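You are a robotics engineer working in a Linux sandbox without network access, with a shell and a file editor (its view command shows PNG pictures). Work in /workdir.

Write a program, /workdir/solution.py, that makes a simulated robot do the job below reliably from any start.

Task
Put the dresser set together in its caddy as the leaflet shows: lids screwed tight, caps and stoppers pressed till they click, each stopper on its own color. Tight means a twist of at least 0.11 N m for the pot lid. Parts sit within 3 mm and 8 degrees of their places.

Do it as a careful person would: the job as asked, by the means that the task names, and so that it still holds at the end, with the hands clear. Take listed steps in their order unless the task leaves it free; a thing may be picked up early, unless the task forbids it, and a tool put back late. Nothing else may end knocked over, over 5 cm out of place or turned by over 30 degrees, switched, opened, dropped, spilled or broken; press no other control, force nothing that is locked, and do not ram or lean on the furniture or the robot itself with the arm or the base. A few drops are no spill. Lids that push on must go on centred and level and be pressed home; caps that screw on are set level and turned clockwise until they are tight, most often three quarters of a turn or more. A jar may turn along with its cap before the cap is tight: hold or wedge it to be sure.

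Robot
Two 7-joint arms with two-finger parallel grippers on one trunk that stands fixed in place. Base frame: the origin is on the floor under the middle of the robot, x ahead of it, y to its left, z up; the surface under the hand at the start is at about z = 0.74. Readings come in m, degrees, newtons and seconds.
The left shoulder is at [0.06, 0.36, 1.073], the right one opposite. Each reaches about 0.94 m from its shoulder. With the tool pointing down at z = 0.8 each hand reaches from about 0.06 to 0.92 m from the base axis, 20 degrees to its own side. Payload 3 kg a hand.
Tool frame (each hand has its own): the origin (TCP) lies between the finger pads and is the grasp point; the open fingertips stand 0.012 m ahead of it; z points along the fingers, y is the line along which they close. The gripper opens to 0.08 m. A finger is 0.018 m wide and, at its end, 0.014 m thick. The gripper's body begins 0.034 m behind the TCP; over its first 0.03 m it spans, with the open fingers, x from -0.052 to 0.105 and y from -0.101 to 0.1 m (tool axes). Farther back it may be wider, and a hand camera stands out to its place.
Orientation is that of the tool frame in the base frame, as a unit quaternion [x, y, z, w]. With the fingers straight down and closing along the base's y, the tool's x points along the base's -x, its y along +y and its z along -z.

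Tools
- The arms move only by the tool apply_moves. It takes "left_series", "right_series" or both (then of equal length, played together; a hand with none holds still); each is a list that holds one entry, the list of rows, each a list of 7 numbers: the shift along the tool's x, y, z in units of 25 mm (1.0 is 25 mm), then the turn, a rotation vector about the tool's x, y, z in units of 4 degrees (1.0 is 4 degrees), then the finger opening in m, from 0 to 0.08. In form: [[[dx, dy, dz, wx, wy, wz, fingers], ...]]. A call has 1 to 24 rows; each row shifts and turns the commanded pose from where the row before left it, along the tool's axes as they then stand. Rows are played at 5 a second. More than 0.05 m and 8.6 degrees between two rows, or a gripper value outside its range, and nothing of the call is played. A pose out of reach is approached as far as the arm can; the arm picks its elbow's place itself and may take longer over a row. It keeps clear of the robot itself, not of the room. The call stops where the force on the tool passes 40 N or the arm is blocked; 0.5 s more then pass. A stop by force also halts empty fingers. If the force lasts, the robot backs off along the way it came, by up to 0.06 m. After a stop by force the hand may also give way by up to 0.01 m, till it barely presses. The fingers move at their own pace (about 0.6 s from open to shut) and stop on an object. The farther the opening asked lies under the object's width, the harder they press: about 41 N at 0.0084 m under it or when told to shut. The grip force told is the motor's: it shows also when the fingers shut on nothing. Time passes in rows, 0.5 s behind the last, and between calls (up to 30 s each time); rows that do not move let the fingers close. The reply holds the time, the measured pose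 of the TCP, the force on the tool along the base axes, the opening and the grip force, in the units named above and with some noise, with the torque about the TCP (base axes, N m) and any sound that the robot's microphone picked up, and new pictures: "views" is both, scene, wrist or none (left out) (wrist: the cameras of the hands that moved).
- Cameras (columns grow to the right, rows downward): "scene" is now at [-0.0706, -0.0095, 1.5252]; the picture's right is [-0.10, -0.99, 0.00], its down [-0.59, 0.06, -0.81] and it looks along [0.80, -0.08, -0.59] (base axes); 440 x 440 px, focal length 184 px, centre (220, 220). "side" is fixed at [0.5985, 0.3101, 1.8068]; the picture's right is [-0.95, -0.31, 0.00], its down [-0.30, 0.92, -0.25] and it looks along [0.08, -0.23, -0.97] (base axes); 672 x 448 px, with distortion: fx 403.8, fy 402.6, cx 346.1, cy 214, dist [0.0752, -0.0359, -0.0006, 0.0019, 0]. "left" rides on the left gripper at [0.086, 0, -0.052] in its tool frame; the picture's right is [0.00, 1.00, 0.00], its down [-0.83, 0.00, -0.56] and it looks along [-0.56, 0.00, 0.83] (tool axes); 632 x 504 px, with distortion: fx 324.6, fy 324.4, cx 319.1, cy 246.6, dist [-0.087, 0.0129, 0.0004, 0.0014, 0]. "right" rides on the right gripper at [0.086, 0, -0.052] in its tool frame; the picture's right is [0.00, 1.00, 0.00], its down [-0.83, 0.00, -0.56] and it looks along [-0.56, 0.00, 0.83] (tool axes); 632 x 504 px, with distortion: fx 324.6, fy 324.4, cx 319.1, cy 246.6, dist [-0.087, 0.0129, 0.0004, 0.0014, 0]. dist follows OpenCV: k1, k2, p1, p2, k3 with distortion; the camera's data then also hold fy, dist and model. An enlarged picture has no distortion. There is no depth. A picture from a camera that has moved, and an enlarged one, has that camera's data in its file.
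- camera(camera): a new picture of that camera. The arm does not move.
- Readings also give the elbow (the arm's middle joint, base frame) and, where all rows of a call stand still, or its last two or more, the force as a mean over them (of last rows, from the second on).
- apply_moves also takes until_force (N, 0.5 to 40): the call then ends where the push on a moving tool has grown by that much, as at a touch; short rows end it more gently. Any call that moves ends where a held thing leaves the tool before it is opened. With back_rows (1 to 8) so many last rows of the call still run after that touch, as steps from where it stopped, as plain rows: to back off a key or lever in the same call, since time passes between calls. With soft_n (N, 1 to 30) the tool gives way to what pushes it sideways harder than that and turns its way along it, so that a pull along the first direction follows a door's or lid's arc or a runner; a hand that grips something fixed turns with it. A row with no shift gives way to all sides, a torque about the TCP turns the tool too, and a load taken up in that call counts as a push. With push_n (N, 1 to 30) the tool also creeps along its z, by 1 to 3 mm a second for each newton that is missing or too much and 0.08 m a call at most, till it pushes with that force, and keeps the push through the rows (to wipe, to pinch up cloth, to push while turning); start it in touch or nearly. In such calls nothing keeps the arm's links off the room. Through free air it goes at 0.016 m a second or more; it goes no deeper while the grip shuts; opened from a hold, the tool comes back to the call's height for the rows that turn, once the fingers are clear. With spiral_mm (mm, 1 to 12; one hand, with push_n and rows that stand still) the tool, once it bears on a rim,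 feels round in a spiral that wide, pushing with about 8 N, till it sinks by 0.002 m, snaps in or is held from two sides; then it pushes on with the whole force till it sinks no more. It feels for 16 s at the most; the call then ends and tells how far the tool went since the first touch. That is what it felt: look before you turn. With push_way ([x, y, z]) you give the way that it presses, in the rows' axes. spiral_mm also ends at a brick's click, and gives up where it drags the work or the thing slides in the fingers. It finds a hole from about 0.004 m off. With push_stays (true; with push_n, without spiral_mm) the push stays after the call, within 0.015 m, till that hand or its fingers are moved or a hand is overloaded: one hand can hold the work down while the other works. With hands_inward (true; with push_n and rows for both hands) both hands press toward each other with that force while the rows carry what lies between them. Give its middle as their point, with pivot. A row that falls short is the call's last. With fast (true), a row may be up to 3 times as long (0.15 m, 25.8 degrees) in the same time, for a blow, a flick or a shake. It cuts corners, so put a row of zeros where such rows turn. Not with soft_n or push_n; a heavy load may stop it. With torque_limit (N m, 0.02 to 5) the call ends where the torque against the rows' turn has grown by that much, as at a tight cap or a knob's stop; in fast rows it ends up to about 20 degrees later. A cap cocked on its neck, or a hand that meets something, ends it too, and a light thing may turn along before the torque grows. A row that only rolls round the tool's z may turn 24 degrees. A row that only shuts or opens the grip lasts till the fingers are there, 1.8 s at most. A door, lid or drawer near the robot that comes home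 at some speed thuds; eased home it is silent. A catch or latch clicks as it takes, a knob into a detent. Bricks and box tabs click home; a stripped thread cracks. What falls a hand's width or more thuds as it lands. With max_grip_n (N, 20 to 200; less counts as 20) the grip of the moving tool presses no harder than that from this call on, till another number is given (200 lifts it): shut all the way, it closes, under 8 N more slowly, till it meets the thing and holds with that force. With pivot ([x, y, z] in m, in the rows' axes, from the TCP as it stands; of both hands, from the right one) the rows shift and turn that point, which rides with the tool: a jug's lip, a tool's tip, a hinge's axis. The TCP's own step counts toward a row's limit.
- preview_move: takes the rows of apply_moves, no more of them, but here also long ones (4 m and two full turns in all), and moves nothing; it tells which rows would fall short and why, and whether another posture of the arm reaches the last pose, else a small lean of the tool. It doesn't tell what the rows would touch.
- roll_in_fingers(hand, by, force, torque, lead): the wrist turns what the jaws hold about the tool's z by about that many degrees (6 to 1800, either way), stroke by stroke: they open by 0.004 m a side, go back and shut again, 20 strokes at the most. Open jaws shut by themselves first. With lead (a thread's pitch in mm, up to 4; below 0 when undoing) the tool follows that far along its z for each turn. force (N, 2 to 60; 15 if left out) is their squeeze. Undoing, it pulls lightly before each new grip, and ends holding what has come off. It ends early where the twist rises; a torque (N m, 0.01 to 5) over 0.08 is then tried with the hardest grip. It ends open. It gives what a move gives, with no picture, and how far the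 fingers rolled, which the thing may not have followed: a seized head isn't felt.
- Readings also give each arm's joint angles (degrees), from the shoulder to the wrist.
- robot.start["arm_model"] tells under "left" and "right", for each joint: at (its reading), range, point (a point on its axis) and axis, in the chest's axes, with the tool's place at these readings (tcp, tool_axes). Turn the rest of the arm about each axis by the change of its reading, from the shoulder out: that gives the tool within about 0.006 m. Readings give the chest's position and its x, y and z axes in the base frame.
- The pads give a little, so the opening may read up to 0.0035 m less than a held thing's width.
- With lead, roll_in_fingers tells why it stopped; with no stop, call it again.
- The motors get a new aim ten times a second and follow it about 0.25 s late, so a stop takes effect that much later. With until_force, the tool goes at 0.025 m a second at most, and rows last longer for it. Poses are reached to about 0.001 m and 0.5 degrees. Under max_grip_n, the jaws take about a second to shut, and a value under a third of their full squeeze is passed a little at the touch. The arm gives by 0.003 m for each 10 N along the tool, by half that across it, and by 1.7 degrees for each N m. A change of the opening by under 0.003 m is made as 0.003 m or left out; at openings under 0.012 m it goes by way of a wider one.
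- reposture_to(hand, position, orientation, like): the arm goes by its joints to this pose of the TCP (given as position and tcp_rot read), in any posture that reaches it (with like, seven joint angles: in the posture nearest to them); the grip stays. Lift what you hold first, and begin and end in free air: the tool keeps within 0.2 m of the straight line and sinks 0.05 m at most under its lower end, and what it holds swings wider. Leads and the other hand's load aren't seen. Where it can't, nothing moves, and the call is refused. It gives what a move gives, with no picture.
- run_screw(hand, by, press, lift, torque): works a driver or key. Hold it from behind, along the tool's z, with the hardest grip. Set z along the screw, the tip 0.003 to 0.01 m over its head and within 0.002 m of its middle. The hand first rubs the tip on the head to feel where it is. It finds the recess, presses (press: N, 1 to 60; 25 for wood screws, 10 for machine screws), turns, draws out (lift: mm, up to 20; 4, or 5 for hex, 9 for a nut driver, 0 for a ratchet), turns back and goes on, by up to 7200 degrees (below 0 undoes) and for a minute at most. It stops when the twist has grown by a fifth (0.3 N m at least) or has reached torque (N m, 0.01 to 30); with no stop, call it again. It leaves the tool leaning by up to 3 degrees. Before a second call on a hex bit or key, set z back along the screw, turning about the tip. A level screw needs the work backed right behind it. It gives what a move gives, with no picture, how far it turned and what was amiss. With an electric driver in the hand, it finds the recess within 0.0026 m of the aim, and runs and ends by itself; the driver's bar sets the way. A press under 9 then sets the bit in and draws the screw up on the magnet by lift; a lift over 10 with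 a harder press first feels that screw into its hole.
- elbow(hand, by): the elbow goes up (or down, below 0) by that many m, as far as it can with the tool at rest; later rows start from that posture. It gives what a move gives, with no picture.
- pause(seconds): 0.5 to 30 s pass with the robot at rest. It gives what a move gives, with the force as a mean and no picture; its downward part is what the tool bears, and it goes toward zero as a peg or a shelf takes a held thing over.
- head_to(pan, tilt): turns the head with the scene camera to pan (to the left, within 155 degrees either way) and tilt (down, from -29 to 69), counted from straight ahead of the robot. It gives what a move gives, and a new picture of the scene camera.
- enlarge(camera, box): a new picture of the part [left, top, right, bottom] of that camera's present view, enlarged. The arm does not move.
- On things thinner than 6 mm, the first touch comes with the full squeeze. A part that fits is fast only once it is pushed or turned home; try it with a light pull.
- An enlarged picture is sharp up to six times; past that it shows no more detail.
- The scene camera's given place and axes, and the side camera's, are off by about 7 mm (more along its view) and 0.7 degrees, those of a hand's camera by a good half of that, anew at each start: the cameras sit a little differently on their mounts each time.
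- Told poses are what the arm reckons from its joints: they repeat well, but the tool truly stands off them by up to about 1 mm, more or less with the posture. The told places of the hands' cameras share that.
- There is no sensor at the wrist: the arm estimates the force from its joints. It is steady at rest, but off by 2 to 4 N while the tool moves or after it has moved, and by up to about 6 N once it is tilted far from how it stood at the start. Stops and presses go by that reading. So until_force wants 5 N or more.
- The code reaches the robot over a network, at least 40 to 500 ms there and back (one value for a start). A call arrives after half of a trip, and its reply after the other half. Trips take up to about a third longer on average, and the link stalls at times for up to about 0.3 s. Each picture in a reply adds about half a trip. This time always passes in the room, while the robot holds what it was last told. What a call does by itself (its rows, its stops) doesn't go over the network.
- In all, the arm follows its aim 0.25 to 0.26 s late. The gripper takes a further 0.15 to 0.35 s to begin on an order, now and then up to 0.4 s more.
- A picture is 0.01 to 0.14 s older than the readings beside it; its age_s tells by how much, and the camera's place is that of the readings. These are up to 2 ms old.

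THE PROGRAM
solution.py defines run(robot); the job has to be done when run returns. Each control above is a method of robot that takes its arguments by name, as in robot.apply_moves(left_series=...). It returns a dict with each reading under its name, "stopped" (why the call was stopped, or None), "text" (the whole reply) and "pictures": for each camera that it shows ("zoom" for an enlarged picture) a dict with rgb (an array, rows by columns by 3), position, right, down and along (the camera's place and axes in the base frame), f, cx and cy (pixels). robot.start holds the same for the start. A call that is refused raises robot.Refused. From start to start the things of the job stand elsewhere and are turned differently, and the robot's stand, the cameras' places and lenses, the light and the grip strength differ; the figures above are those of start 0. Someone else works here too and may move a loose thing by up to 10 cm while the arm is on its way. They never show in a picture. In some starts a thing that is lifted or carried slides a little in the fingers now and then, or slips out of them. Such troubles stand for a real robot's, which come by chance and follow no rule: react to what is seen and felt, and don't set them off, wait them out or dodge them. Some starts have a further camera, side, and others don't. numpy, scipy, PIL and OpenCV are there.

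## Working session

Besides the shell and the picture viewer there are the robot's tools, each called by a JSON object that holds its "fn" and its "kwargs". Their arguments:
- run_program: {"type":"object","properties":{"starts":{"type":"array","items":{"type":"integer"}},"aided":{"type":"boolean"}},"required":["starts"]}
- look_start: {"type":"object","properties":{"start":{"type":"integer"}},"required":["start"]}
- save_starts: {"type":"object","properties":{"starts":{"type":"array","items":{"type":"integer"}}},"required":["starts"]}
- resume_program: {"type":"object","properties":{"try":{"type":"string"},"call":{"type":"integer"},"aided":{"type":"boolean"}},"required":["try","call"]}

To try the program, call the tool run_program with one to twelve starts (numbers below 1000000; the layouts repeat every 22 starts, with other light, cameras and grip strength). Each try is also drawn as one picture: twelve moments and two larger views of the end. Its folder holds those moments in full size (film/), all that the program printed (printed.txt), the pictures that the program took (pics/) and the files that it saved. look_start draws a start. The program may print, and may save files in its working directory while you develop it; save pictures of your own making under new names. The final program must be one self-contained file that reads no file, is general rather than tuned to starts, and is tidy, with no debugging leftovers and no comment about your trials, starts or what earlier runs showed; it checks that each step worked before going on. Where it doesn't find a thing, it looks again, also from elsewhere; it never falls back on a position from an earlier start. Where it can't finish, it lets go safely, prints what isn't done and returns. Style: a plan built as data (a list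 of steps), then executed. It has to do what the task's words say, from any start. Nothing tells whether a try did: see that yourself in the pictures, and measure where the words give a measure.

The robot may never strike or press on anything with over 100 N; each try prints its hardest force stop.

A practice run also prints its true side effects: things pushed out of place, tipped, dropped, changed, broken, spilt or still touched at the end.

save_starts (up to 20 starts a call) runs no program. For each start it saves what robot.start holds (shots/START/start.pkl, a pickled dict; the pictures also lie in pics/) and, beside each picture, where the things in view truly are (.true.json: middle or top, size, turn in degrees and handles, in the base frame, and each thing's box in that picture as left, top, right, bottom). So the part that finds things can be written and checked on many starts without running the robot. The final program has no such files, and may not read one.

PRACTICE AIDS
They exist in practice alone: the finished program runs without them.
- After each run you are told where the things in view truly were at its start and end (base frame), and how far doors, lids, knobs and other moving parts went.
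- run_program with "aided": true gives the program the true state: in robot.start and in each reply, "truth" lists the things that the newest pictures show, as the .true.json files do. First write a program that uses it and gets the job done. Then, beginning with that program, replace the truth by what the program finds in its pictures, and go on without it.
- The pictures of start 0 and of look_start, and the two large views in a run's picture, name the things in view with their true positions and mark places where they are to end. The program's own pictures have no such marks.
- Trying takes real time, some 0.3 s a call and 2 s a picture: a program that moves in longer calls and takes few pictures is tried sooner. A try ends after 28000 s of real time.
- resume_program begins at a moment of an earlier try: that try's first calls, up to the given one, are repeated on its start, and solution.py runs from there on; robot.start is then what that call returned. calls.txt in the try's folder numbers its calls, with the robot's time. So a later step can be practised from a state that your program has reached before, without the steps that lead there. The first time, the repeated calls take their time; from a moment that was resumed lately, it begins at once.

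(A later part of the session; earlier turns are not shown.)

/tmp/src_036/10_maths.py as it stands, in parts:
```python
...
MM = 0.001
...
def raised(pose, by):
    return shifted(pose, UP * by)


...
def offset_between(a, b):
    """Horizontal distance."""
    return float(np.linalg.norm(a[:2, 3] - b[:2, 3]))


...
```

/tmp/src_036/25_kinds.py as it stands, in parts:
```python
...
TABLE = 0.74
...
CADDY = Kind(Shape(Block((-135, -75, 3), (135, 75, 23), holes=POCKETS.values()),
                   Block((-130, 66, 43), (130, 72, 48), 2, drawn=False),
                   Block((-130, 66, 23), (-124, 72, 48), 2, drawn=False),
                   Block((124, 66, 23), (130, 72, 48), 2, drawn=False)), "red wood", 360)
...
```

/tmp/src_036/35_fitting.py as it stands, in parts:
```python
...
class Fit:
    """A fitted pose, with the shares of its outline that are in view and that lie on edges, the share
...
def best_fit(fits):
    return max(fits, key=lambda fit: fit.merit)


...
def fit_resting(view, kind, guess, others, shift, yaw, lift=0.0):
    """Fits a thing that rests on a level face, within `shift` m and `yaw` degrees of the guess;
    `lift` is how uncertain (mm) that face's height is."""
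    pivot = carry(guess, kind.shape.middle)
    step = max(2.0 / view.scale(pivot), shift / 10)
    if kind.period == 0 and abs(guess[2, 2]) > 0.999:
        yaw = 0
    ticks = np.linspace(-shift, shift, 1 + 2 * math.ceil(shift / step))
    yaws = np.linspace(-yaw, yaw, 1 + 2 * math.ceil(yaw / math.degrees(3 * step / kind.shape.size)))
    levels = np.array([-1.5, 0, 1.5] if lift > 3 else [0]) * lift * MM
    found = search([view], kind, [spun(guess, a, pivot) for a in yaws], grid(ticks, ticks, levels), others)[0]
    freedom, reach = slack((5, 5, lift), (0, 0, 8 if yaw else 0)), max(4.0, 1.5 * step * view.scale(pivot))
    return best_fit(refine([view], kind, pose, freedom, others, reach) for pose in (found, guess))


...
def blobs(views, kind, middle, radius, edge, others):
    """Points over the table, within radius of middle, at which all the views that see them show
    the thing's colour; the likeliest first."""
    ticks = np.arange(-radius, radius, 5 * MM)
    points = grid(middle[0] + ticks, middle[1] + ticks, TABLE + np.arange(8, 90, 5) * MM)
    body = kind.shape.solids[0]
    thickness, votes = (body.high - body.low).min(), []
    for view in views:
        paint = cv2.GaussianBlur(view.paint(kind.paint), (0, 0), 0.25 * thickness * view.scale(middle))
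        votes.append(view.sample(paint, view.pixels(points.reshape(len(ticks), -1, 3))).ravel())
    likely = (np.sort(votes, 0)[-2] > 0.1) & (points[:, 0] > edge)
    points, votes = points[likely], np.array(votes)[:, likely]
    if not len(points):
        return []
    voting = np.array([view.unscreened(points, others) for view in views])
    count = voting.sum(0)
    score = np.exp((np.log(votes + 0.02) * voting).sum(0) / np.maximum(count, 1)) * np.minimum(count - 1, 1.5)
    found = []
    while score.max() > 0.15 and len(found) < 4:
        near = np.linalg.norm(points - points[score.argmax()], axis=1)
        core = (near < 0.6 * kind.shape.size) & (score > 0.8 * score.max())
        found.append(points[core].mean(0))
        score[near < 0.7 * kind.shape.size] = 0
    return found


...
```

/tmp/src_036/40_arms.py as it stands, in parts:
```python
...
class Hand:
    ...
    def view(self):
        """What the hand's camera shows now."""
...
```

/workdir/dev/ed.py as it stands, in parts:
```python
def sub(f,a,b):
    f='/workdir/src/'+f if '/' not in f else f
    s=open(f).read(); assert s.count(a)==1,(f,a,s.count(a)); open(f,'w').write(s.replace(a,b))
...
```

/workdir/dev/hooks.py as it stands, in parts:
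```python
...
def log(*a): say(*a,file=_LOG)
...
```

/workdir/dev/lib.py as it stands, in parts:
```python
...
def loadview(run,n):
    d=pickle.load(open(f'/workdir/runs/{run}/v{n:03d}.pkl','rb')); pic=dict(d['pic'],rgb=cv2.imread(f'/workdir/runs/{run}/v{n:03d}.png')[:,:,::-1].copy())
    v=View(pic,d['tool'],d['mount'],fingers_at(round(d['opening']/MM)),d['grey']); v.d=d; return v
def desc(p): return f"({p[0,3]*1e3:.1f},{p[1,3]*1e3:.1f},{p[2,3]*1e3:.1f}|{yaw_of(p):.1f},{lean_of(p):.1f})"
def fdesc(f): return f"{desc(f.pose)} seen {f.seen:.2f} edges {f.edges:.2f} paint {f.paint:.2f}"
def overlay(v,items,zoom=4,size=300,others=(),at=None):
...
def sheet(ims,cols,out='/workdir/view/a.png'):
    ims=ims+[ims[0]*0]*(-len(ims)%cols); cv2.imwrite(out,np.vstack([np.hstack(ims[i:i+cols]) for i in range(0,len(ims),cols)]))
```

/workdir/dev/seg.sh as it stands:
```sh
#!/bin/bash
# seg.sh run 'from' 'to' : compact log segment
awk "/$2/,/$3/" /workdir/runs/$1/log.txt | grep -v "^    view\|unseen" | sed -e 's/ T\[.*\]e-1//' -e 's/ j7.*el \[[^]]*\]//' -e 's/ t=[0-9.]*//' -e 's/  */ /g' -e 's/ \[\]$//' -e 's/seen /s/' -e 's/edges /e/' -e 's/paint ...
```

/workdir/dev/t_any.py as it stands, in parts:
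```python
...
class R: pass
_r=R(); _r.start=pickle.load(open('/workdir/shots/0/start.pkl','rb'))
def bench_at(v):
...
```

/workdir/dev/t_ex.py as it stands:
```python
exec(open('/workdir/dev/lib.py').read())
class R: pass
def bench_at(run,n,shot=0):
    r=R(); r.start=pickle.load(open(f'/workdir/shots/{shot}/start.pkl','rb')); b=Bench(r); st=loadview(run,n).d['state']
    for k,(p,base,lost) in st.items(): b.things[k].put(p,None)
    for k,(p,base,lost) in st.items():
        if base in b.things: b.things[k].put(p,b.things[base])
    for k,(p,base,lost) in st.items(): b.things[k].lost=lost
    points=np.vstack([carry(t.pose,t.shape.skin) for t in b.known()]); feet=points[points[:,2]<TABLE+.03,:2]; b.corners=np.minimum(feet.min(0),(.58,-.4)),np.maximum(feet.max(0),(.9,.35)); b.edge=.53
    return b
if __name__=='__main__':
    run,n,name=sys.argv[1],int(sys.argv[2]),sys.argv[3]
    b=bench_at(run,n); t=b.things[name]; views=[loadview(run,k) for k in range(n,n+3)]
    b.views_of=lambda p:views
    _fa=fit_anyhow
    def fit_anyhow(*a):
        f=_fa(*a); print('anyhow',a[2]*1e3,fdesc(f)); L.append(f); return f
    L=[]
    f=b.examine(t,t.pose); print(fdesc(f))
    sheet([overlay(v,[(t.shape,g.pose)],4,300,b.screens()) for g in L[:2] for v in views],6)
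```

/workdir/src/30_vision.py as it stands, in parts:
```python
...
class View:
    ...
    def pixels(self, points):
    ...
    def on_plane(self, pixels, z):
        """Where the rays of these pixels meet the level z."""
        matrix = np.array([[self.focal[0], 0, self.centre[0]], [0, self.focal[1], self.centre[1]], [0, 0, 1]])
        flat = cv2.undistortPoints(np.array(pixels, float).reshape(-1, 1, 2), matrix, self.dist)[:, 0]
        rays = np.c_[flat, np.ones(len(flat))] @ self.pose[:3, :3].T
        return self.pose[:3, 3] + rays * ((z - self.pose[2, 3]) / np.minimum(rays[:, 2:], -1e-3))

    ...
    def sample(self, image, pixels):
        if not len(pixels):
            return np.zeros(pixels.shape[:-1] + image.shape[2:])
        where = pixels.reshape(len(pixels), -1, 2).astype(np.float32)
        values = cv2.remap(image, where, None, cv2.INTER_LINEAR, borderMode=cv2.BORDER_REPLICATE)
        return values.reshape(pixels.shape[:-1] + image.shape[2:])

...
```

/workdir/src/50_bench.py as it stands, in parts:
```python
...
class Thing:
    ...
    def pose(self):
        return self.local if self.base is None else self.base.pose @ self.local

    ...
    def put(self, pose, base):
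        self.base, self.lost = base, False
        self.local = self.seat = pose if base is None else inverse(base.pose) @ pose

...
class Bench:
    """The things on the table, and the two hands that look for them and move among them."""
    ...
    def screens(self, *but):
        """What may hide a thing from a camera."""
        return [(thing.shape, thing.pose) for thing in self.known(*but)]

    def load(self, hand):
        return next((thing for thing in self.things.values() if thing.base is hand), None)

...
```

```bash
cd /workdir; cat > /tmp/e.py <<'EOF'
exec(open('/workdir/dev/ed.py').read())
sub('35_fitting.py','''        votes.append(view.sample(paint, view.pixels(points.reshape(len(ticks), -1, 3))).ravel())
''','''        votes.append(np.hstack([view.sample(paint, view.pixels(strip)) for strip in np.split(points, len(ticks))]))
''')
EOF
python /tmp/e.py; python dev/t_mem.py | grep "leads\|examine\|max"; W=200 dev/seg.sh 037_start69 '===== set pink stopper' '===== press pink' | grep -v "follow" | tail -52; grep -n "40 N\|passed\|stop by force\|backed" runs/037_start66/log.txt | cut -c1-420
```

```text
leads                        peak    208 MB kept     0 MB rss 206 4.1s
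examine                      peak    123 MB kept     0 MB rss 241 14.4s
max 320.352
 [257] right (830.2,58.7,857.5|20.1,145.3) F[-0.1 1.8 -0.7] g21.2/18.5
 [258] right (830.3,58.7,857.7|20.1,145.3) F[-0.1 1.7 -0.6] g21.2/18.6
 held d=[-0.13 -0.16 0.67] rot=[ 0. -0.02 0. ] -> (830.8,59.1,824.5|20.2,0.1) s0.63 e0.90 p0.33 
 [259] right (826.6,57.8,857.1|20.1,145.4) F[ 0.2 1.5 -0.4] g21.2/18.6
 [260] right (826.6,57.9,857.0|20.1,145.3) F[ 0.5 1.5 -0.2] g21.2/18.6
 held d=[-0.11 -0.15 0.68] rot=[ 0. -0. 0.] -> (827.1,58.3,823.8|20.2,0.1) s0.63 e0.92 p0.36 
 [261] right (825.8,57.6,857.3|19.8,145.2) F[ 0.9 1.2 -0.3] g21.2/18.1
 [262] right (825.6,57.8,857.0|19.8,145.2) F[ 1. 1.2 -0.2] g21.2/18.4
 held d=[-0.07 -0.17 0.6 ] rot=[-0.02 -0.01 -0.02] -> (826.1,58.5,823.9|20.2,0.4) s0.63 e0.92 p0.34 
 [263] right (826.4,58.0,851.7|20.3,144.8) F[ 2. 1.7 -0.8] g21.2/18.6 ['stopped in row 7 (right hand): UF']
 LOWERED pink stopper d=[0.67 0.4 8.53] F=[ 2. 1.7 -0.8] touch
 [264] right (826.7,58.2,851.6|20.5,144.8) F[2.9 0.2 7.1] g21.2/18.6
 [265] right (826.7,58.4,851.4|20.5,144.7) F[ 1.8 0.9 -0.9] g21.2/18.9 ['stopped in row 4 (right hand): UF']
 [266] right (825.1,58.1,851.1|19.2,144.8) F[2.4 3.3 7.5] g21.2/18.4 ['the right tool went since the first touch: [-0.0013, -0.0005, -0.0002]']
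 [267] right (825.7,56.6,850.8|20.3,144.6) F[ 1.4 1.9 -1.8] g21.2/18.6 ['stopped in row 4 (right hand): UF']
 MISHAP [267] v103 the pink stopper stuck on its way down
 [268] right (825.0,56.5,905.4|20.6,145.0) F[ 1.3 2.4 -0.3] g21.2/18.4
===== set pink stopper [268]
 ROUTE pink stopper right cost 3.0 h 33 w 21.2 pick (825.0,56.5,905.4|20.6,145.0) place (825.9,57.8,843.2|20.3,145.2) goal (826.5,58.3,810.1|20.5,0.0) last True 0.0s
 [269] right (825.9,58.3,877.8|20.6,145.0) F[ 1.6 2.2 -0.9] g21.2/18.5
 held d=[ 2.16 0.08 -2.01] rot=[ 0.14 -6.12 0.12] -> (825.0,58.0,848.2|20.7,5.8) s0.69 e0.96 p0.32 SLID
 [270] right (825.4,57.5,853.5|20.0,139.6) F[ 2.2 0.6 -0.7] g21.2/18.6
 [271] right (825.3,57.4,853.3|20.0,139.6) F[ 2.1 0.7 -0.6] g21.2/18.4
 held d=[-0.48 -0.24 0.23] rot=[ 0.07 -3.79 0.05] -> (827.1,58.3,820.4|20.0,1.8) s0.63 e0.95 p0.44 
 [272] right (825.7,58.3,850.8|18.2,140.4) F[ 1.6 1.2 -0.3] g21.2/18.6 ['stopped in row 5 (right hand): UF']
 LOWERED pink stopper d=[0.06 0.24 7.71] F=[ 1.6 1.2 -0.3] touch
 [273] right (825.8,58.2,850.7|18.2,140.2) F[0. 0.9 7.9] g21.2/18.4
 [274] right (826.2,58.1,850.6|18.0,140.0) F[1.7 0.3 0. ] g21.2/18.5 ['stopped in row 4 (right hand): UF']
 [275] right (827.8,58.1,849.9|17.4,140.4) F[ 0.1 -0.2 7.5] g20.9/18.5 ['the right tool went since the first touch: [0.0017, -0.0001, -0.0006]']
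 [276] right (827.8,58.0,849.6|17.6,139.9) F[2.3 1.7 0.8] g20.9/18.5 ['stopped in row 4 (right hand): UF']
 MISHAP [276] v105 the pink stopper stuck on its way down
 [277] right (827.8,58.3,903.8|17.9,140.6) F[ 2.2 1.5 -0.7] g20.9/18.2
===== set pink stopper [277]
 ROUTE pink stopper right cost 4.0 h 33 w 20.9 pick (827.8,58.3,903.8|17.9,140.6) place (826.1,58.4,843.1|1.2,141.4) goal (827.0,58.7,810.1|1.3,0.0) last True 0.0s
 [278] right (826.2,59.2,877.4|1.3,141.5) F[2.1 1.9 0.1] g20.9/18.6
 held d=[-2.53 0.11 0.54] rot=[-0.04 -8.32 -0.03] -> (824.3,58.9,843.0|1.3,4.4) s0.68 e0.86 p0.51 SLID
 [279] right (830.4,58.5,858.4|4.4,137.0) F[0.7 1.7 0.2] g20.9/18.4
 [280] right (830.4,58.2,857.9|4.3,137.1) F[ 1.4 1.5 -0.5] g20.9/18.2
 held d=[-1.2 0.02 1.93] rot=[-0.09 0.09 -0.06] -> (835.8,58.8,823.5|4.7,8.3) s0.66 e0.68 p0.64 
 [281] right (831.8,57.9,859.3|4.0,145.5) F[2.8 0.8 0.3] g20.9/18.4
 [282] right (831.1,58.5,859.0|4.2,145.3) F[ 1.8 1.4 -0.3] g20.9/17.8
 held d=[ 0.73 -0.13 -2.02] rot=[ -0.02 -16.75 -0.02] -> (825.2,58.3,829.4|4.6,16.8) s0.75 e0.90 p0.38 SLID
 [283] right (829.2,58.4,854.0|4.6,128.2) F[ 1.8 1.9 -1.9] g20.9/18.4
 [284] right (829.3,58.2,853.9|4.6,128.4) F[ 1.8 1.7 -1.9] g20.9/17.9
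 held d=[ 2.8 -0.12 -3.95] rot=[ -0.02 -17.94 -0.01] -> (831.6,58.5,826.7|4.8,1.0) s0.68 e0.93 p0.70 SLID
 [285] right (829.3,58.6,839.8|4.6,127.7) F[2.5 1.1 0.6] g20.9/18.8 ['stopped in row 10 (right hand): UF']
 LOWERED pink stopper d=[0.29 0.06 2.58] F=[2.5 1.1 0.6] touch
 [286] right (829.1,58.5,839.5|4.6,127.7) F[ 2.2 1.1 -0.6] g29.0/0.0
 [287] right (828.9,58.8,894.4|4.6,127.8) F[ 1.8 1.8 -0.5] g29.0/0.0
 [288] right (829.0,58.7,894.4|4.6,127.7) F[ 1.9 1.8 -0.4] g29.0/0.0
 HEIGHT pink stopper (-0.0,0.1,64.5|-0.0,0.0) s1.00 e0.99 p0.67
===== press pink stopper [288]
77:    [45] t=113.1 left (688.0,-57.6,775.7|154.5,179.8) F[-1.5 -0.4  1. ] T[-0.4  0.4  1.2]e-1 g43.7/21.0 j7 27.8 el [ 37.   26.7 112. ] ['stopped in row 12 (left hand): the force on the tool passed its limit at 40 N (the readings are from after the stop); the commanded pose is now the measured one']
```

```bash
cd /workdir; W=200 dev/seg.sh 037_start69 '===== set blue stopper' '===== press pink' | grep "follow\|=====\|ROUTE\|held\|HEIGHT" | tail -62 | cut -c1-150; grep -n "view 10[0-3] " runs/037_start69/log.txt
```

```text
 follow caddy d=[0.37 0.19 0.78] -> (806.6,-28.4,740.4|-85.0,0.0) s0.48 e0.65 p0.51
 follow blue bottle d=[0.29 1.02 0. ] -> (839.8,-24.5,748.4|-85.0,0.0) s0.67 e0.81 p0.53
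 held d=[-0.14 -0.26 -0.43] rot=[-0.12 -0.11 -0.06] -> (839.3,-25.1,824.6|-25.2,0.2) s0.65 e0.90 p0.44 
 follow caddy d=[-0.02 -0.1 -0.18] -> (806.6,-28.5,740.2|-85.0,0.0) s0.39 e0.68 p0.50
 follow blue bottle d=[0.23 0.01 0. ] -> (840.0,-24.6,748.2|-85.0,0.0) s0.60 e0.85 p0.51
 held d=[-0.11 -0.28 -0.47] rot=[-0.09 -0.11 -0.05] -> (840.3,-24.1,824.6|-25.2,0.3) s0.65 e0.89 p0.38 
 follow caddy d=[-0.07 -0.18 0.02] -> (806.5,-28.7,740.2|-85.0,0.0) s0.38 e0.67 p0.44
 follow blue bottle d=[0.02 0.02 0. ] -> (839.9,-24.7,748.2|-85.0,0.0) s0.58 e0.82 p0.48
 held d=[-0.15 -0.25 -0.43] rot=[-0.14 -0.11 -0.07] -> (840.0,-25.3,823.7|-24.8,0.1) s0.65 e0.88 p0.48 
 follow caddy d=[-0.1 0.12 -0.22] -> (806.4,-28.6,740.0|-85.0,0.0) s0.41 e0.67 p0.52
 follow blue bottle d=[-0.04 -0. 0. ] -> (839.8,-24.6,748.0|-85.0,0.0) s0.59 e0.84 p0.56
 follow caddy d=[0.24 0.05 0.11] -> (806.6,-28.5,740.1|-85.0,0.0) s0.53 e0.70 p0.40
 follow blue bottle d=[-0.02 -0.16 0. ] -> (840.0,-24.7,748.1|-85.0,0.0) s0.45 e0.83 p0.66
 HEIGHT blue stopper (-0.3,0.3,62.5|60.0,0.0) s1.00 e0.95 p0.89
===== press blue stopper [240]
 follow caddy d=[ 0.42 -1.33 -0.09] -> (807.1,-29.8,740.0|-84.9,0.0) s0.59 e0.72 p0.27
 follow blue bottle d=[0.13 0.86 0. ] -> (840.5,-25.1,748.0|-84.9,0.0) s0.51 e0.86 p0.63
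 follow blue stopper d=[ 0.02 0.65 -0. ] -> (840.5,-24.5,810.0|-24.9,0.0) s1.00 e0.85 p0.87
 follow caddy d=[-0.95 1.4 -0.34] -> (806.1,-28.4,739.7|-84.9,0.0) s0.38 e0.87 p0.22
 follow blue bottle d=[ 0.07 -1. 0. ] -> (839.7,-24.8,747.7|-84.9,0.0) s0.54 e0.92 p0.62
 follow blue stopper d=[ 0.12 -0.15 -0. ] -> (839.8,-24.3,809.7|-24.9,0.0) s0.76 e0.88 p0.77
 follow caddy d=[ 0.16 -0.07 0.01] -> (806.3,-28.5,739.7|-84.9,0.0) s0.56 e0.69 p0.26
 follow blue bottle d=[-0.19 -0.12 0. ] -> (839.6,-25.0,747.7|-84.9,0.0) s0.43 e0.88 p0.63
 HEIGHT blue stopper (-0.0,0.2,60.5|0.0,0.0) s0.84 e0.99 p0.87
===== set pink stopper [249]
 ROUTE pink stopper right cost 6.8 h 33 w 21.6 pick (651.0,-364.3,778.6|-97.4,145.0) place (831.6,59.1,842.9|20.1,145.0) goal (831.6,59.1,809.7|20.1,0
 follow board d=[-0.02 -0.14 -0.48] -> (687.1,-318.7,740.0|-97.4,0.0) s0.58 e1.00 p0.93
 follow pink stopper d=[0.05 0.25 0. ] -> (651.0,-364.2,745.0|-97.4,0.0) s1.00 e1.00 p0.85
 follow board d=[0.12 0.43 0.58] -> (687.2,-318.3,740.6|-97.4,0.0) s0.40 e1.00 p0.59
 follow pink stopper d=[-0.27 0.23 0. ] -> (650.8,-363.5,745.6|-97.4,0.0) s0.94 e0.69 p0.92
 held d=[-0.18 -0.12 0.59] rot=[-0.04 -0.03 -0.03] -> (831.1,60.1,843.1|20.2,0.1) s0.64 e0.83 p0.32 
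 follow caddy d=[0.27 0.18 0.8 ] -> (806.5,-28.3,740.5|-85.0,0.0) s0.25 e0.82 p0.57
 follow pink bottle d=[-0.65 -0.34 0. ] -> (831.4,58.9,748.5|5.2,0.0) s0.62 e0.91 p0.48
 held d=[-0.13 -0.16 0.67] rot=[ 0. -0.02 0. ] -> (830.8,59.1,824.5|20.2,0.1) s0.63 e0.90 p0.33 
 follow caddy d=[-4.59 -0.47 -0.32] -> (802.0,-28.8,740.2|-85.0,0.0) s0.22 e0.75 p0.55
 follow pink bottle d=[0. 0. 0.] -> (826.7,58.4,748.2|5.2,0.0) s0.43 e0.49 p0.36
 held d=[-0.11 -0.15 0.68] rot=[ 0. -0. 0.] -> (827.1,58.3,823.8|20.2,0.1) s0.63 e0.92 p0.36 
 follow caddy d=[ 0.1 -0.24 -0.09] -> (802.1,-29.0,740.1|-84.7,0.0) s0.22 e0.72 p0.49
 follow pink bottle d=[0. 0. 0.] -> (826.5,58.3,748.1|5.5,0.0) s0.57 e0.41 p0.33
 held d=[-0.07 -0.17 0.6 ] rot=[-0.02 -0.01 -0.02] -> (826.1,58.5,823.9|20.2,0.4) s0.63 e0.92 p0.34 
 follow pink bottle d=[0. 0. 0.] -> (826.5,58.3,748.1|5.5,0.0) s0.56 e0.35 p0.28
===== set pink stopper [268]
 ROUTE pink stopper right cost 3.0 h 33 w 21.2 pick (825.0,56.5,905.4|20.6,145.0) place (825.9,57.8,843.2|20.3,145.2) goal (826.5,58.3,810.1|20.5,0.0)
 held d=[ 2.16 0.08 -2.01] rot=[ 0.14 -6.12 0.12] -> (825.0,58.0,848.2|20.7,5.8) s0.69 e0.96 p0.32 SLID
 follow caddy d=[0.24 0.01 0.04] -> (802.3,-29.0,740.1|-85.0,0.0) s0.22 e0.89 p0.45
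 follow pink bottle d=[0. 0. 0.] -> (827.2,58.2,748.1|5.1,0.0) s0.64 e0.53 p0.43
 held d=[-0.48 -0.24 0.23] rot=[ 0.07 -3.79 0.05] -> (827.1,58.3,820.4|20.0,1.8) s0.63 e0.95 p0.44 
 follow pink bottle d=[-0.13 0.57 0. ] -> (827.0,58.7,748.1|1.3,0.0) s0.41 e0.64 p0.18
===== set pink stopper [277]
 ROUTE pink stopper right cost 4.0 h 33 w 20.9 pick (827.8,58.3,903.8|17.9,140.6) place (826.1,58.4,843.1|1.2,141.4) goal (827.0,58.7,810.1|1.3,0.0) l
 held d=[-2.53 0.11 0.54] rot=[-0.04 -8.32 -0.03] -> (824.3,58.9,843.0|1.3,4.4) s0.68 e0.86 p0.51 SLID
 follow caddy d=[ 4.3 0.25 -0.5 ] -> (806.6,-28.8,739.6|-85.0,0.0) s0.36 e0.62 p0.35
 follow pink bottle d=[ 0.4 -0.28 0. ] -> (831.6,58.7,747.6|4.6,0.0) s0.65 e0.93 p0.41
 held d=[-1.2 0.02 1.93] rot=[-0.09 0.09 -0.06] -> (835.8,58.8,823.5|4.7,8.3) s0.66 e0.68 p0.64 
 follow caddy d=[-0.04 -0.21 0.42] -> (806.6,-29.0,740.1|-85.0,0.0) s0.20 e0.75 p0.36
 held d=[ 0.73 -0.13 -2.02] rot=[ -0.02 -16.75 -0.02] -> (825.2,58.3,829.4|4.6,16.8) s0.75 e0.90 p0.38 SLID
 follow caddy d=[-0.04 0.45 -0.04] -> (806.5,-28.5,740.0|-85.0,0.0) s0.29 e0.84 p0.43
 follow pink bottle d=[-0.01 -0.08 0. ] -> (831.6,58.9,748.0|4.7,0.0) s0.57 e0.91 p0.33
 held d=[ 2.8 -0.12 -3.95] rot=[ -0.02 -17.94 -0.01] -> (831.6,58.5,826.7|4.8,1.0) s0.68 e0.93 p0.70 SLID
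 follow pink bottle d=[0.27 0.23 0. ] -> (831.9,59.1,748.0|5.0,0.0) s0.63 e1.00 p0.64
 HEIGHT pink stopper (-0.0,0.1,64.5|-0.0,0.0) s1.00 e0.99 p0.67
===== press pink stopper [288]
553:    view 100 right call 256 t=788.5 tool (830.6,59.8,876.2|20.2,145.2)
559:    view 101 right call 258 t=791.9 tool (830.3,58.7,857.7|20.1,145.3)
565:    view 102 right call 260 t=794.8 tool (826.6,57.9,857.0|20.2,145.3)
571:    view 103 right call 262 t=797.6 tool (825.6,57.8,857.0|19.8,145.1)
```

```bash
cd /workdir; cat > dev/jumps.py <<'EOF'
import glob,re,sys,numpy as np
def jumps(first=28,lim=2.0,names='caddy|board'):
    for f in sorted(glob.glob('/workdir/runs/*/log.txt')):
        run=f.split('/')[-2]
        if int(run[:3])<first: continue
        v=0; step=''
        for l in open(f):
            m=re.match(r'    view (\d+)',l)
            if m: v=int(m[1])
            if l.startswith('====='): step=l[6:].split('[')[0]
            m=re.match(r'\s+follow ('+names+r') d=\[([^]]*)\] -> (\S+) (.*)',l)
            if m:
                d=np.array(m[2].split(),float)
                if np.linalg.norm(d[:2])>lim: yield run,v,m[1],d,m[3],m[4],step
if __name__=='__main__':
    for j in jumps(int(sys.argv[1]),float(sys.argv[2])): print(j[0],j[1],j[2],j[3],j[4],j[5].replace('seen ','s').replace('edges ','e').replace('paint ','p'),j[6])
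EOF
python dev/jumps.py 28 2.0 | cut -c1-150; cat runs/0{28,29,31,37}*/log.txt | grep -c "follow caddy d"
```

```text
028_start22 54 caddy [-8.45  2.23  0.19] (737.9,14.0,739.9|-128.9,0.0) s0.71 e0.24 p0.16 screw left lid 
028_start24 23 caddy [ 2.07 -0.67  0.06] (750.9,-17.4,740.6|-99.7,0.0) s0.36 e0.96 p0.65 set right pot 
028_start24 28 caddy [-2.49 -1.16 -0.11] (748.4,-18.4,740.3|-99.7,0.0) s0.40 e0.91 p0.72 set left lid 
028_start24 31 caddy [0.74 1.91 0.36] (749.0,-17.0,740.3|-99.7,0.0) s0.73 e0.94 p0.76 screw left lid 
028_start24 46 caddy [1.26 2.3  0.55] (750.2,-16.3,740.6|-99.7,0.0) s0.45 e0.93 p0.90 set green bottle 
028_start24 62 caddy [ 0.33 -2.87 -0.19] (749.1,-18.4,740.3|-99.9,0.0) s0.46 e0.82 p0.98 set green stopper 
028_start24 86 caddy [ 0.52  2.49 -0.32] (749.1,-15.9,739.6|-99.9,0.0) s0.53 e0.68 p0.30 press pink stopper 
028_start24 91 caddy [-0.   -2.14  0.24] (748.8,-18.4,740.2|-99.9,0.0) s0.37 e0.96 p0.91 set left lipstick 
028_start24 106 caddy [ 0.52  2.26 -0.06] (749.6,-16.6,740.2|-99.9,0.0) s0.41 e0.88 p0.80 press left cap 
028_start24 111 caddy [-1.2  -2.32 -0.44] (748.5,-18.7,740.0|-100.1,0.0) s0.30 e0.47 p0.80 set right cap 
028_start24 114 caddy [1.71 2.81 0.7 ] (750.4,-16.2,740.4|-100.0,0.0) s0.27 e0.93 p0.88 press right cap 
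028_start29 44 caddy [10.37 -1.52 -0.2 ] (751.8,-18.5,739.9|-79.6,0.0) s0.46 e0.25 p0.85 screw right lid 
031_start52 23 caddy [-1.64  1.69 -0.09] (776.8,9.3,740.4|-94.1,0.0) s0.49 e0.97 p0.79 set right pot 
031_start60 60 board [1.83 0.98 0.05] (676.3,-289.3,740.1|-64.4,0.0) s0.81 e0.95 p0.86 set green stopper 
037_start69 101 caddy [-4.59 -0.47 -0.32] (802.0,-28.8,740.2|-85.0,0.0) s0.22 e0.75 p0.55 set pink stopper 
037_start69 106 caddy [ 4.3   0.25 -0.5 ] (806.6,-28.8,739.6|-85.0,0.0) s0.36 e0.62 p0.35 set pink stopper 
037_start75 43 caddy [ 0.92  1.84 -0.11] (780.2,-24.6,740.1|-72.0,0.0) s0.42 e0.97 p0.81 set right lid 
2863
```

```bash
cd /workdir; cat > dev/t_jump.py <<'EOF'
exec(open('/workdir/dev/t_ex.py').read().split("if __name__")[0])
def bench_held(run,n):
    b=bench_at(run,n); return b
for run,n in (('037_start69',101),('037_start69',102),('037_start69',104),('037_start69',106),('028_start24',111),('028_start24',114)):
    b=bench_at(run,n); v=loadview(run,n); c=b.caddy; others=b.screens(c)
    L=[]; _r=refine
    def refine(*a,**k):
        f=_r(*a,**k); L.append(f); return f
    guess=raised(c.pose,TABLE-c.pose[2,3]); fit_resting(v,CADDY,guess,others,5*MM,1.5,.5); refine=_r
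    print(run,n,desc(guess),[fdesc(f) for f in L])
    if n==101: sheet([overlay(v,[(c.shape,f.pose)],1,640,others,at=v.on_plane([v.centre],TABLE)[0]) for f in L],2)
EOF
python dev/t_jump.py
```

```text
037_start69 101 (806.5,-28.3,740.0|-85.0,0.0) ['(802.0,-28.8,740.2|-85.0,0.0) seen 0.15 edges 0.82 paint 0.57', '(806.8,-28.4,740.3|-85.0,0.0) seen 0.22 edges 0.75 paint 0.55']
037_start69 102 (802.0,-28.8,740.0|-85.0,0.0) ['(799.8,-28.3,740.0|-86.1,0.0) seen 0.20 edges 0.65 paint 0.53', '(802.1,-29.0,740.1|-84.7,0.0) seen 0.22 edges 0.72 paint 0.49']
037_start69 104 (802.1,-29.0,740.0|-84.7,0.0) ['(802.3,-29.0,740.1|-85.0,0.0) seen 0.22 edges 0.89 paint 0.46', '(802.3,-29.0,740.1|-85.0,0.0) seen 0.22 edges 0.89 paint 0.46']
037_start69 106 (802.3,-29.0,740.0|-85.0,0.0) ['(806.6,-28.8,739.6|-85.0,0.0) seen 0.38 edges 0.74 paint 0.43', '(803.2,-29.0,739.5|-85.0,0.0) seen 0.36 edges 0.62 paint 0.35']
028_start24 111 (749.7,-16.4,740.0|-99.9,0.0) ['(748.5,-18.7,740.0|-100.1,0.0) seen 0.36 edges 0.83 paint 0.78', '(750.2,-15.0,739.8|-100.8,0.0) seen 0.30 edges 0.47 paint 0.80']
028_start24 114 (748.7,-19.0,740.0|-100.0,0.0) ['(750.4,-16.2,740.4|-100.0,0.0) seen 0.27 edges 0.93 paint 0.88', '(750.4,-16.2,740.4|-100.0,0.0) seen 0.27 edges 0.93 paint 0.88']
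```

View /workdir/view/a.png

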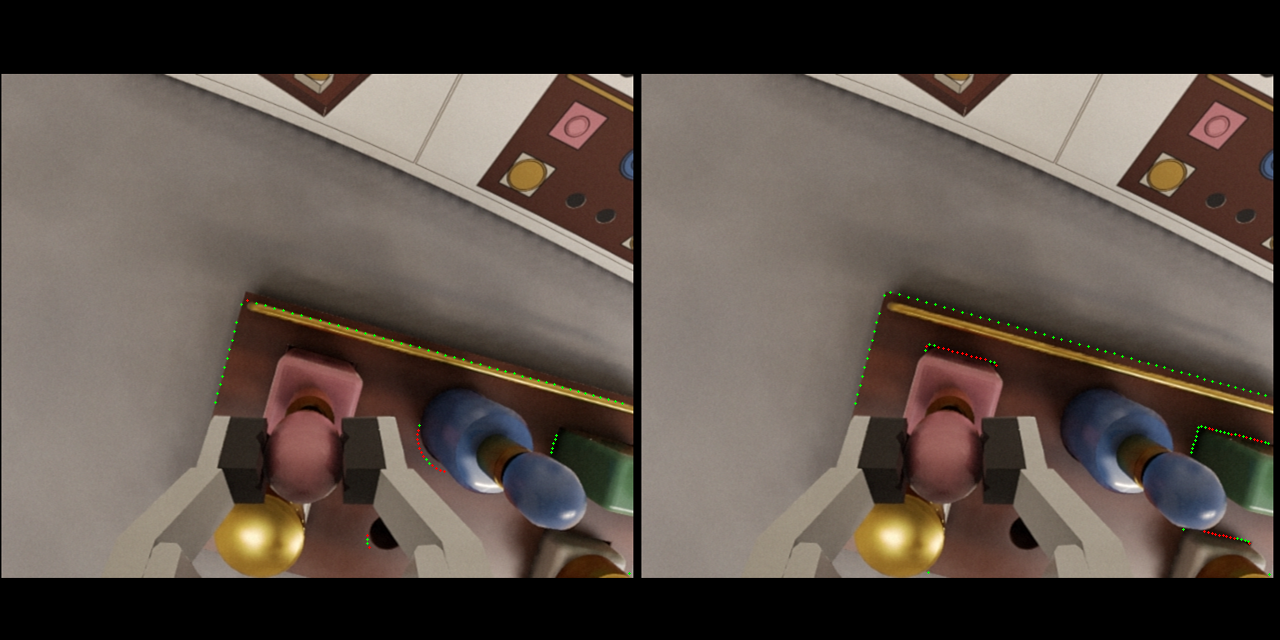

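```bash
cd /workdir; cat > dev/t_jump2.py <<'EOF'
exec(open('/workdir/dev/t_ex.py').read().split("if __name__")[0])
import re
out=[]; L=[]; _r=refine
def refine(*a,**k):
    f=_r(*a,**k); L.append(f); return f
r=R(); r.start=pickle.load(open('/workdir/shots/0/start.pkl','rb')); b=Bench(r)
for f in sorted(glob.glob('/workdir/runs/*/log.txt'))[int(sys.argv[1])::2]:
    run=f.split('/')[-2]
    if int(run[:3]) not in (29,31,37): continue
    n=0; cur=None
    for l in open(f):
        m=re.match(r'    view (\d+)',l)
        if m: n=int(m[1])
        m=re.match(r'\s+follow caddy d=',l)
        if m:
            v=loadview(run,n); st=v.d['state']
            for k,(p,base,lost) in st.items(): b.things[k].put(p,None); b.things[k].lost=lost
            c=b.caddy; guess=raised(c.pose,TABLE-c.pose[2,3]); L.clear(); fit_resting(v,CADDY,guess,b.screens(c),5*MM,1.5,.5)
            if offset_between(L[0].pose,L[1].pose)>1.5*MM: out.append((run,n,guess,L[0],L[1]))
pickle.dump([(r,n,g,(a.pose,a.seen,a.edges,a.paint,a.points),(c.pose,c.seen,c.edges,c.paint,c.points)) for r,n,g,a,c in out],open(f'/tmp/j{sys.argv[1]}.pkl','wb'))
EOF
(python dev/t_jump2.py 0 & python dev/t_jump2.py 1; wait); cat > /tmp/p.py <<'EOF'
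exec(open('/workdir/dev/lib.py').read())
A=pickle.load(open('/tmp/j0.pkl','rb'))+pickle.load(open('/tmp/j1.pkl','rb')); print(len(A))
rows=[(r,n,g,Fit(*a),Fit(*c)) for r,n,g,a,c in A]
for r,n,g,a,c in sorted(rows,key=lambda x:-(x[3].merit-x[4].merit))[:28]:
    print(r,n,f"found d{offset_between(a.pose,g)*1e3:.1f} s{a.seen:.2f} m{a.merit:.2f} ev{a.evidence:.0f} | stay d{offset_between(c.pose,g)*1e3:.1f} s{c.seen:.2f} m{c.merit:.2f} ev{c.evidence:.0f} good {c.good}")
EOF
python /tmp/p.py
```

```text
21
031_start52 48 found d6.8 s0.73 m1.26 ev232 | stay d2.2 s0.67 m0.67 ev-27 good False
037_start67 100 found d1.6 s0.29 m0.95 ev42 | stay d0.4 s0.32 m0.70 ev9 good False
037_start69 106 found d4.3 s0.38 m0.96 ev61 | stay d0.9 s0.36 m0.79 ev30 good True
037_start68 108 found d1.8 s0.34 m1.25 ev98 | stay d1.3 s0.35 m1.14 ev76 good True
031_start56 33 found d5.3 s0.45 m0.44 ev-46 | stay d0.7 s0.45 m0.33 ev-65 good False
037_start69 101 found d4.6 s0.15 m1.11 ev33 | stay d0.3 s0.22 m1.02 ev39 good True
037_start67 33 found d5.0 s0.61 m0.43 ev-72 | stay d0.4 s0.61 m0.37 ev-90 good False
029_start41 37 found d5.2 s0.40 m0.52 ev-27 | stay d1.0 s0.41 m0.48 ev-39 good False
029_start37 44 found d5.7 s0.76 m0.73 ev-10 | stay d0.8 s0.77 m0.70 ev-29 good False
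031_start65 34 found d6.9 s0.71 m0.62 ev-47 | stay d0.7 s0.74 m0.59 ev-56 good False
031_start56 41 found d5.0 s0.73 m0.63 ev-55 | stay d1.0 s0.71 m0.63 ev-51 good False
037_start67 88 found d4.1 s0.19 m0.92 ev33 | stay d0.5 s0.27 m0.97 ev51 good True
037_start69 102 found d2.3 s0.20 m0.91 ev25 | stay d0.3 s0.22 m0.96 ev34 good True
031_start60 62 found d6.0 s0.34 m1.05 ev61 | stay d1.0 s0.42 m1.12 ev103 good True
031_start59 58 found d4.6 s0.48 m0.88 ev60 | stay d1.0 s0.46 m0.96 ev96 good True
037_start71 91 found d4.4 s0.27 m0.92 ev38 | stay d0.1 s0.29 m1.04 ev60 good True
029_start35 84 found d5.8 s0.30 m1.02 ev62 | stay d0.3 s0.22 m1.14 ev56 good True
037_start69 107 found d3.1 s0.16 m0.81 ev14 | stay d0.2 s0.20 m0.93 ev30 good True
031_start60 79 found d5.1 s0.25 m0.93 ev49 | stay d0.0 s0.20 m1.08 ev49 good True
037_start69 134 found d2.0 s0.24 m0.83 ev14 | stay d0.2 s0.23 m1.01 ev35 good True
031_start60 80 found d4.9 s0.22 m0.89 ev30 | stay d0.2 s0.24 m1.13 ev61 good True
```

```bash
cd /workdir; cat > /tmp/e.py <<'EOF'
exec(open('/workdir/dev/ed.py').read())
sub('35_fitting.py','''    return best_fit(refine([view], kind, pose, freedom, others, reach) for pose in (found, guess))
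''','''    moved, stayed = (refine([view], kind, pose, freedom, others, reach) for pose in (found, guess))
    # Seen in part, the caddy has rival fits, such as its rail for its edge: a jump has to be clearly better.
    margin = min(0.03 * offset_between(moved.pose, stayed.pose) / MM, 0.15) if kind.large and stayed.good else 0
    return moved if moved.merit >= stayed.merit + margin else stayed
''')
EOF
python /tmp/e.py; cat >> dev/hooks.py <<'EOF'
import resource as _rs
_run2=run
def run(robot):
    try: _run2(robot)
    finally: log('MAXRSS',_rs.getrusage(_rs.RUSAGE_SELF).ru_maxrss//1000)
EOF
python dev/build.py dev/hooks.py; W=200 dev/seg.sh 037_start66 '===== set right pot' '===== set left lid' | tail -14; rm -rf runs/00*/pics runs/01*/pics runs/02[0-7]*/pics 2>/dev/null; du -sh runs
```

```text
2082 lines
 held d=[ 0.12 0.16 -0.24] rot=[ 0. 0.28 -0.15] -> (688.7,-58.7,787.2|-25.3,0.6) s0.87 e0.96 p0.73 
 follow caddy d=[-0.95 0.79 -0.35] -> (760.2,10.1,739.8|-115.5,0.0) s0.44 e0.97 p0.69
 [43] left (688.1,-57.1,795.8|154.0,179.3) F[-0.2 -1.3 0.5] g43.7/21.0
 [44] left (687.6,-57.3,795.3|154.1,179.5) F[-1.1 -0.8 -0.6] g43.7/20.8
 held d=[-0.01 0.13 -0.19] rot=[0.05 0.21 0.02] -> (688.3,-57.5,767.8|-25.7,0.4) s0.88 e0.97 p0.43 
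 follow caddy d=[ 0.25 -0.01 0.34] -> (760.4,10.0,740.1|-115.6,0.0) s0.36 e0.88 p0.56
 [45] left (688.0,-57.6,775.7|154.5,179.8) F[-1.5 -0.4 1. ] g43.7/21.0 ['stopped in row 12 (left hand): the force on the tool passed its limit at 40 N (the readings are from after the stop); the comma
 LOWERED right pot d=[ 0.31 -0.34 0.06] F=[-1.5 -0.4 1. ] touch
 [46] left (688.0,-57.6,775.7|154.5,179.8) F[-0.5 0. 1.8] g51.7/0.0
 [47] left (688.0,-56.6,829.9|154.5,179.8) F[-2.2 -1.1 -1. ] g51.7/0.1
 [48] left (687.9,-56.9,830.1|154.5,179.8) F[-2.2 -1.2 -0.5] g51.7/0.1
 follow caddy d=[-0.11 -0.05 -0.31] -> (760.3,10.0,739.8|-115.5,0.0) s0.59 e0.99 p0.75
 HEIGHT right pot (91.8,-35.5,7.8|90.2,0.0) s0.83 e0.92 p0.62
===== set left lid [48]
6.6G	runs
```

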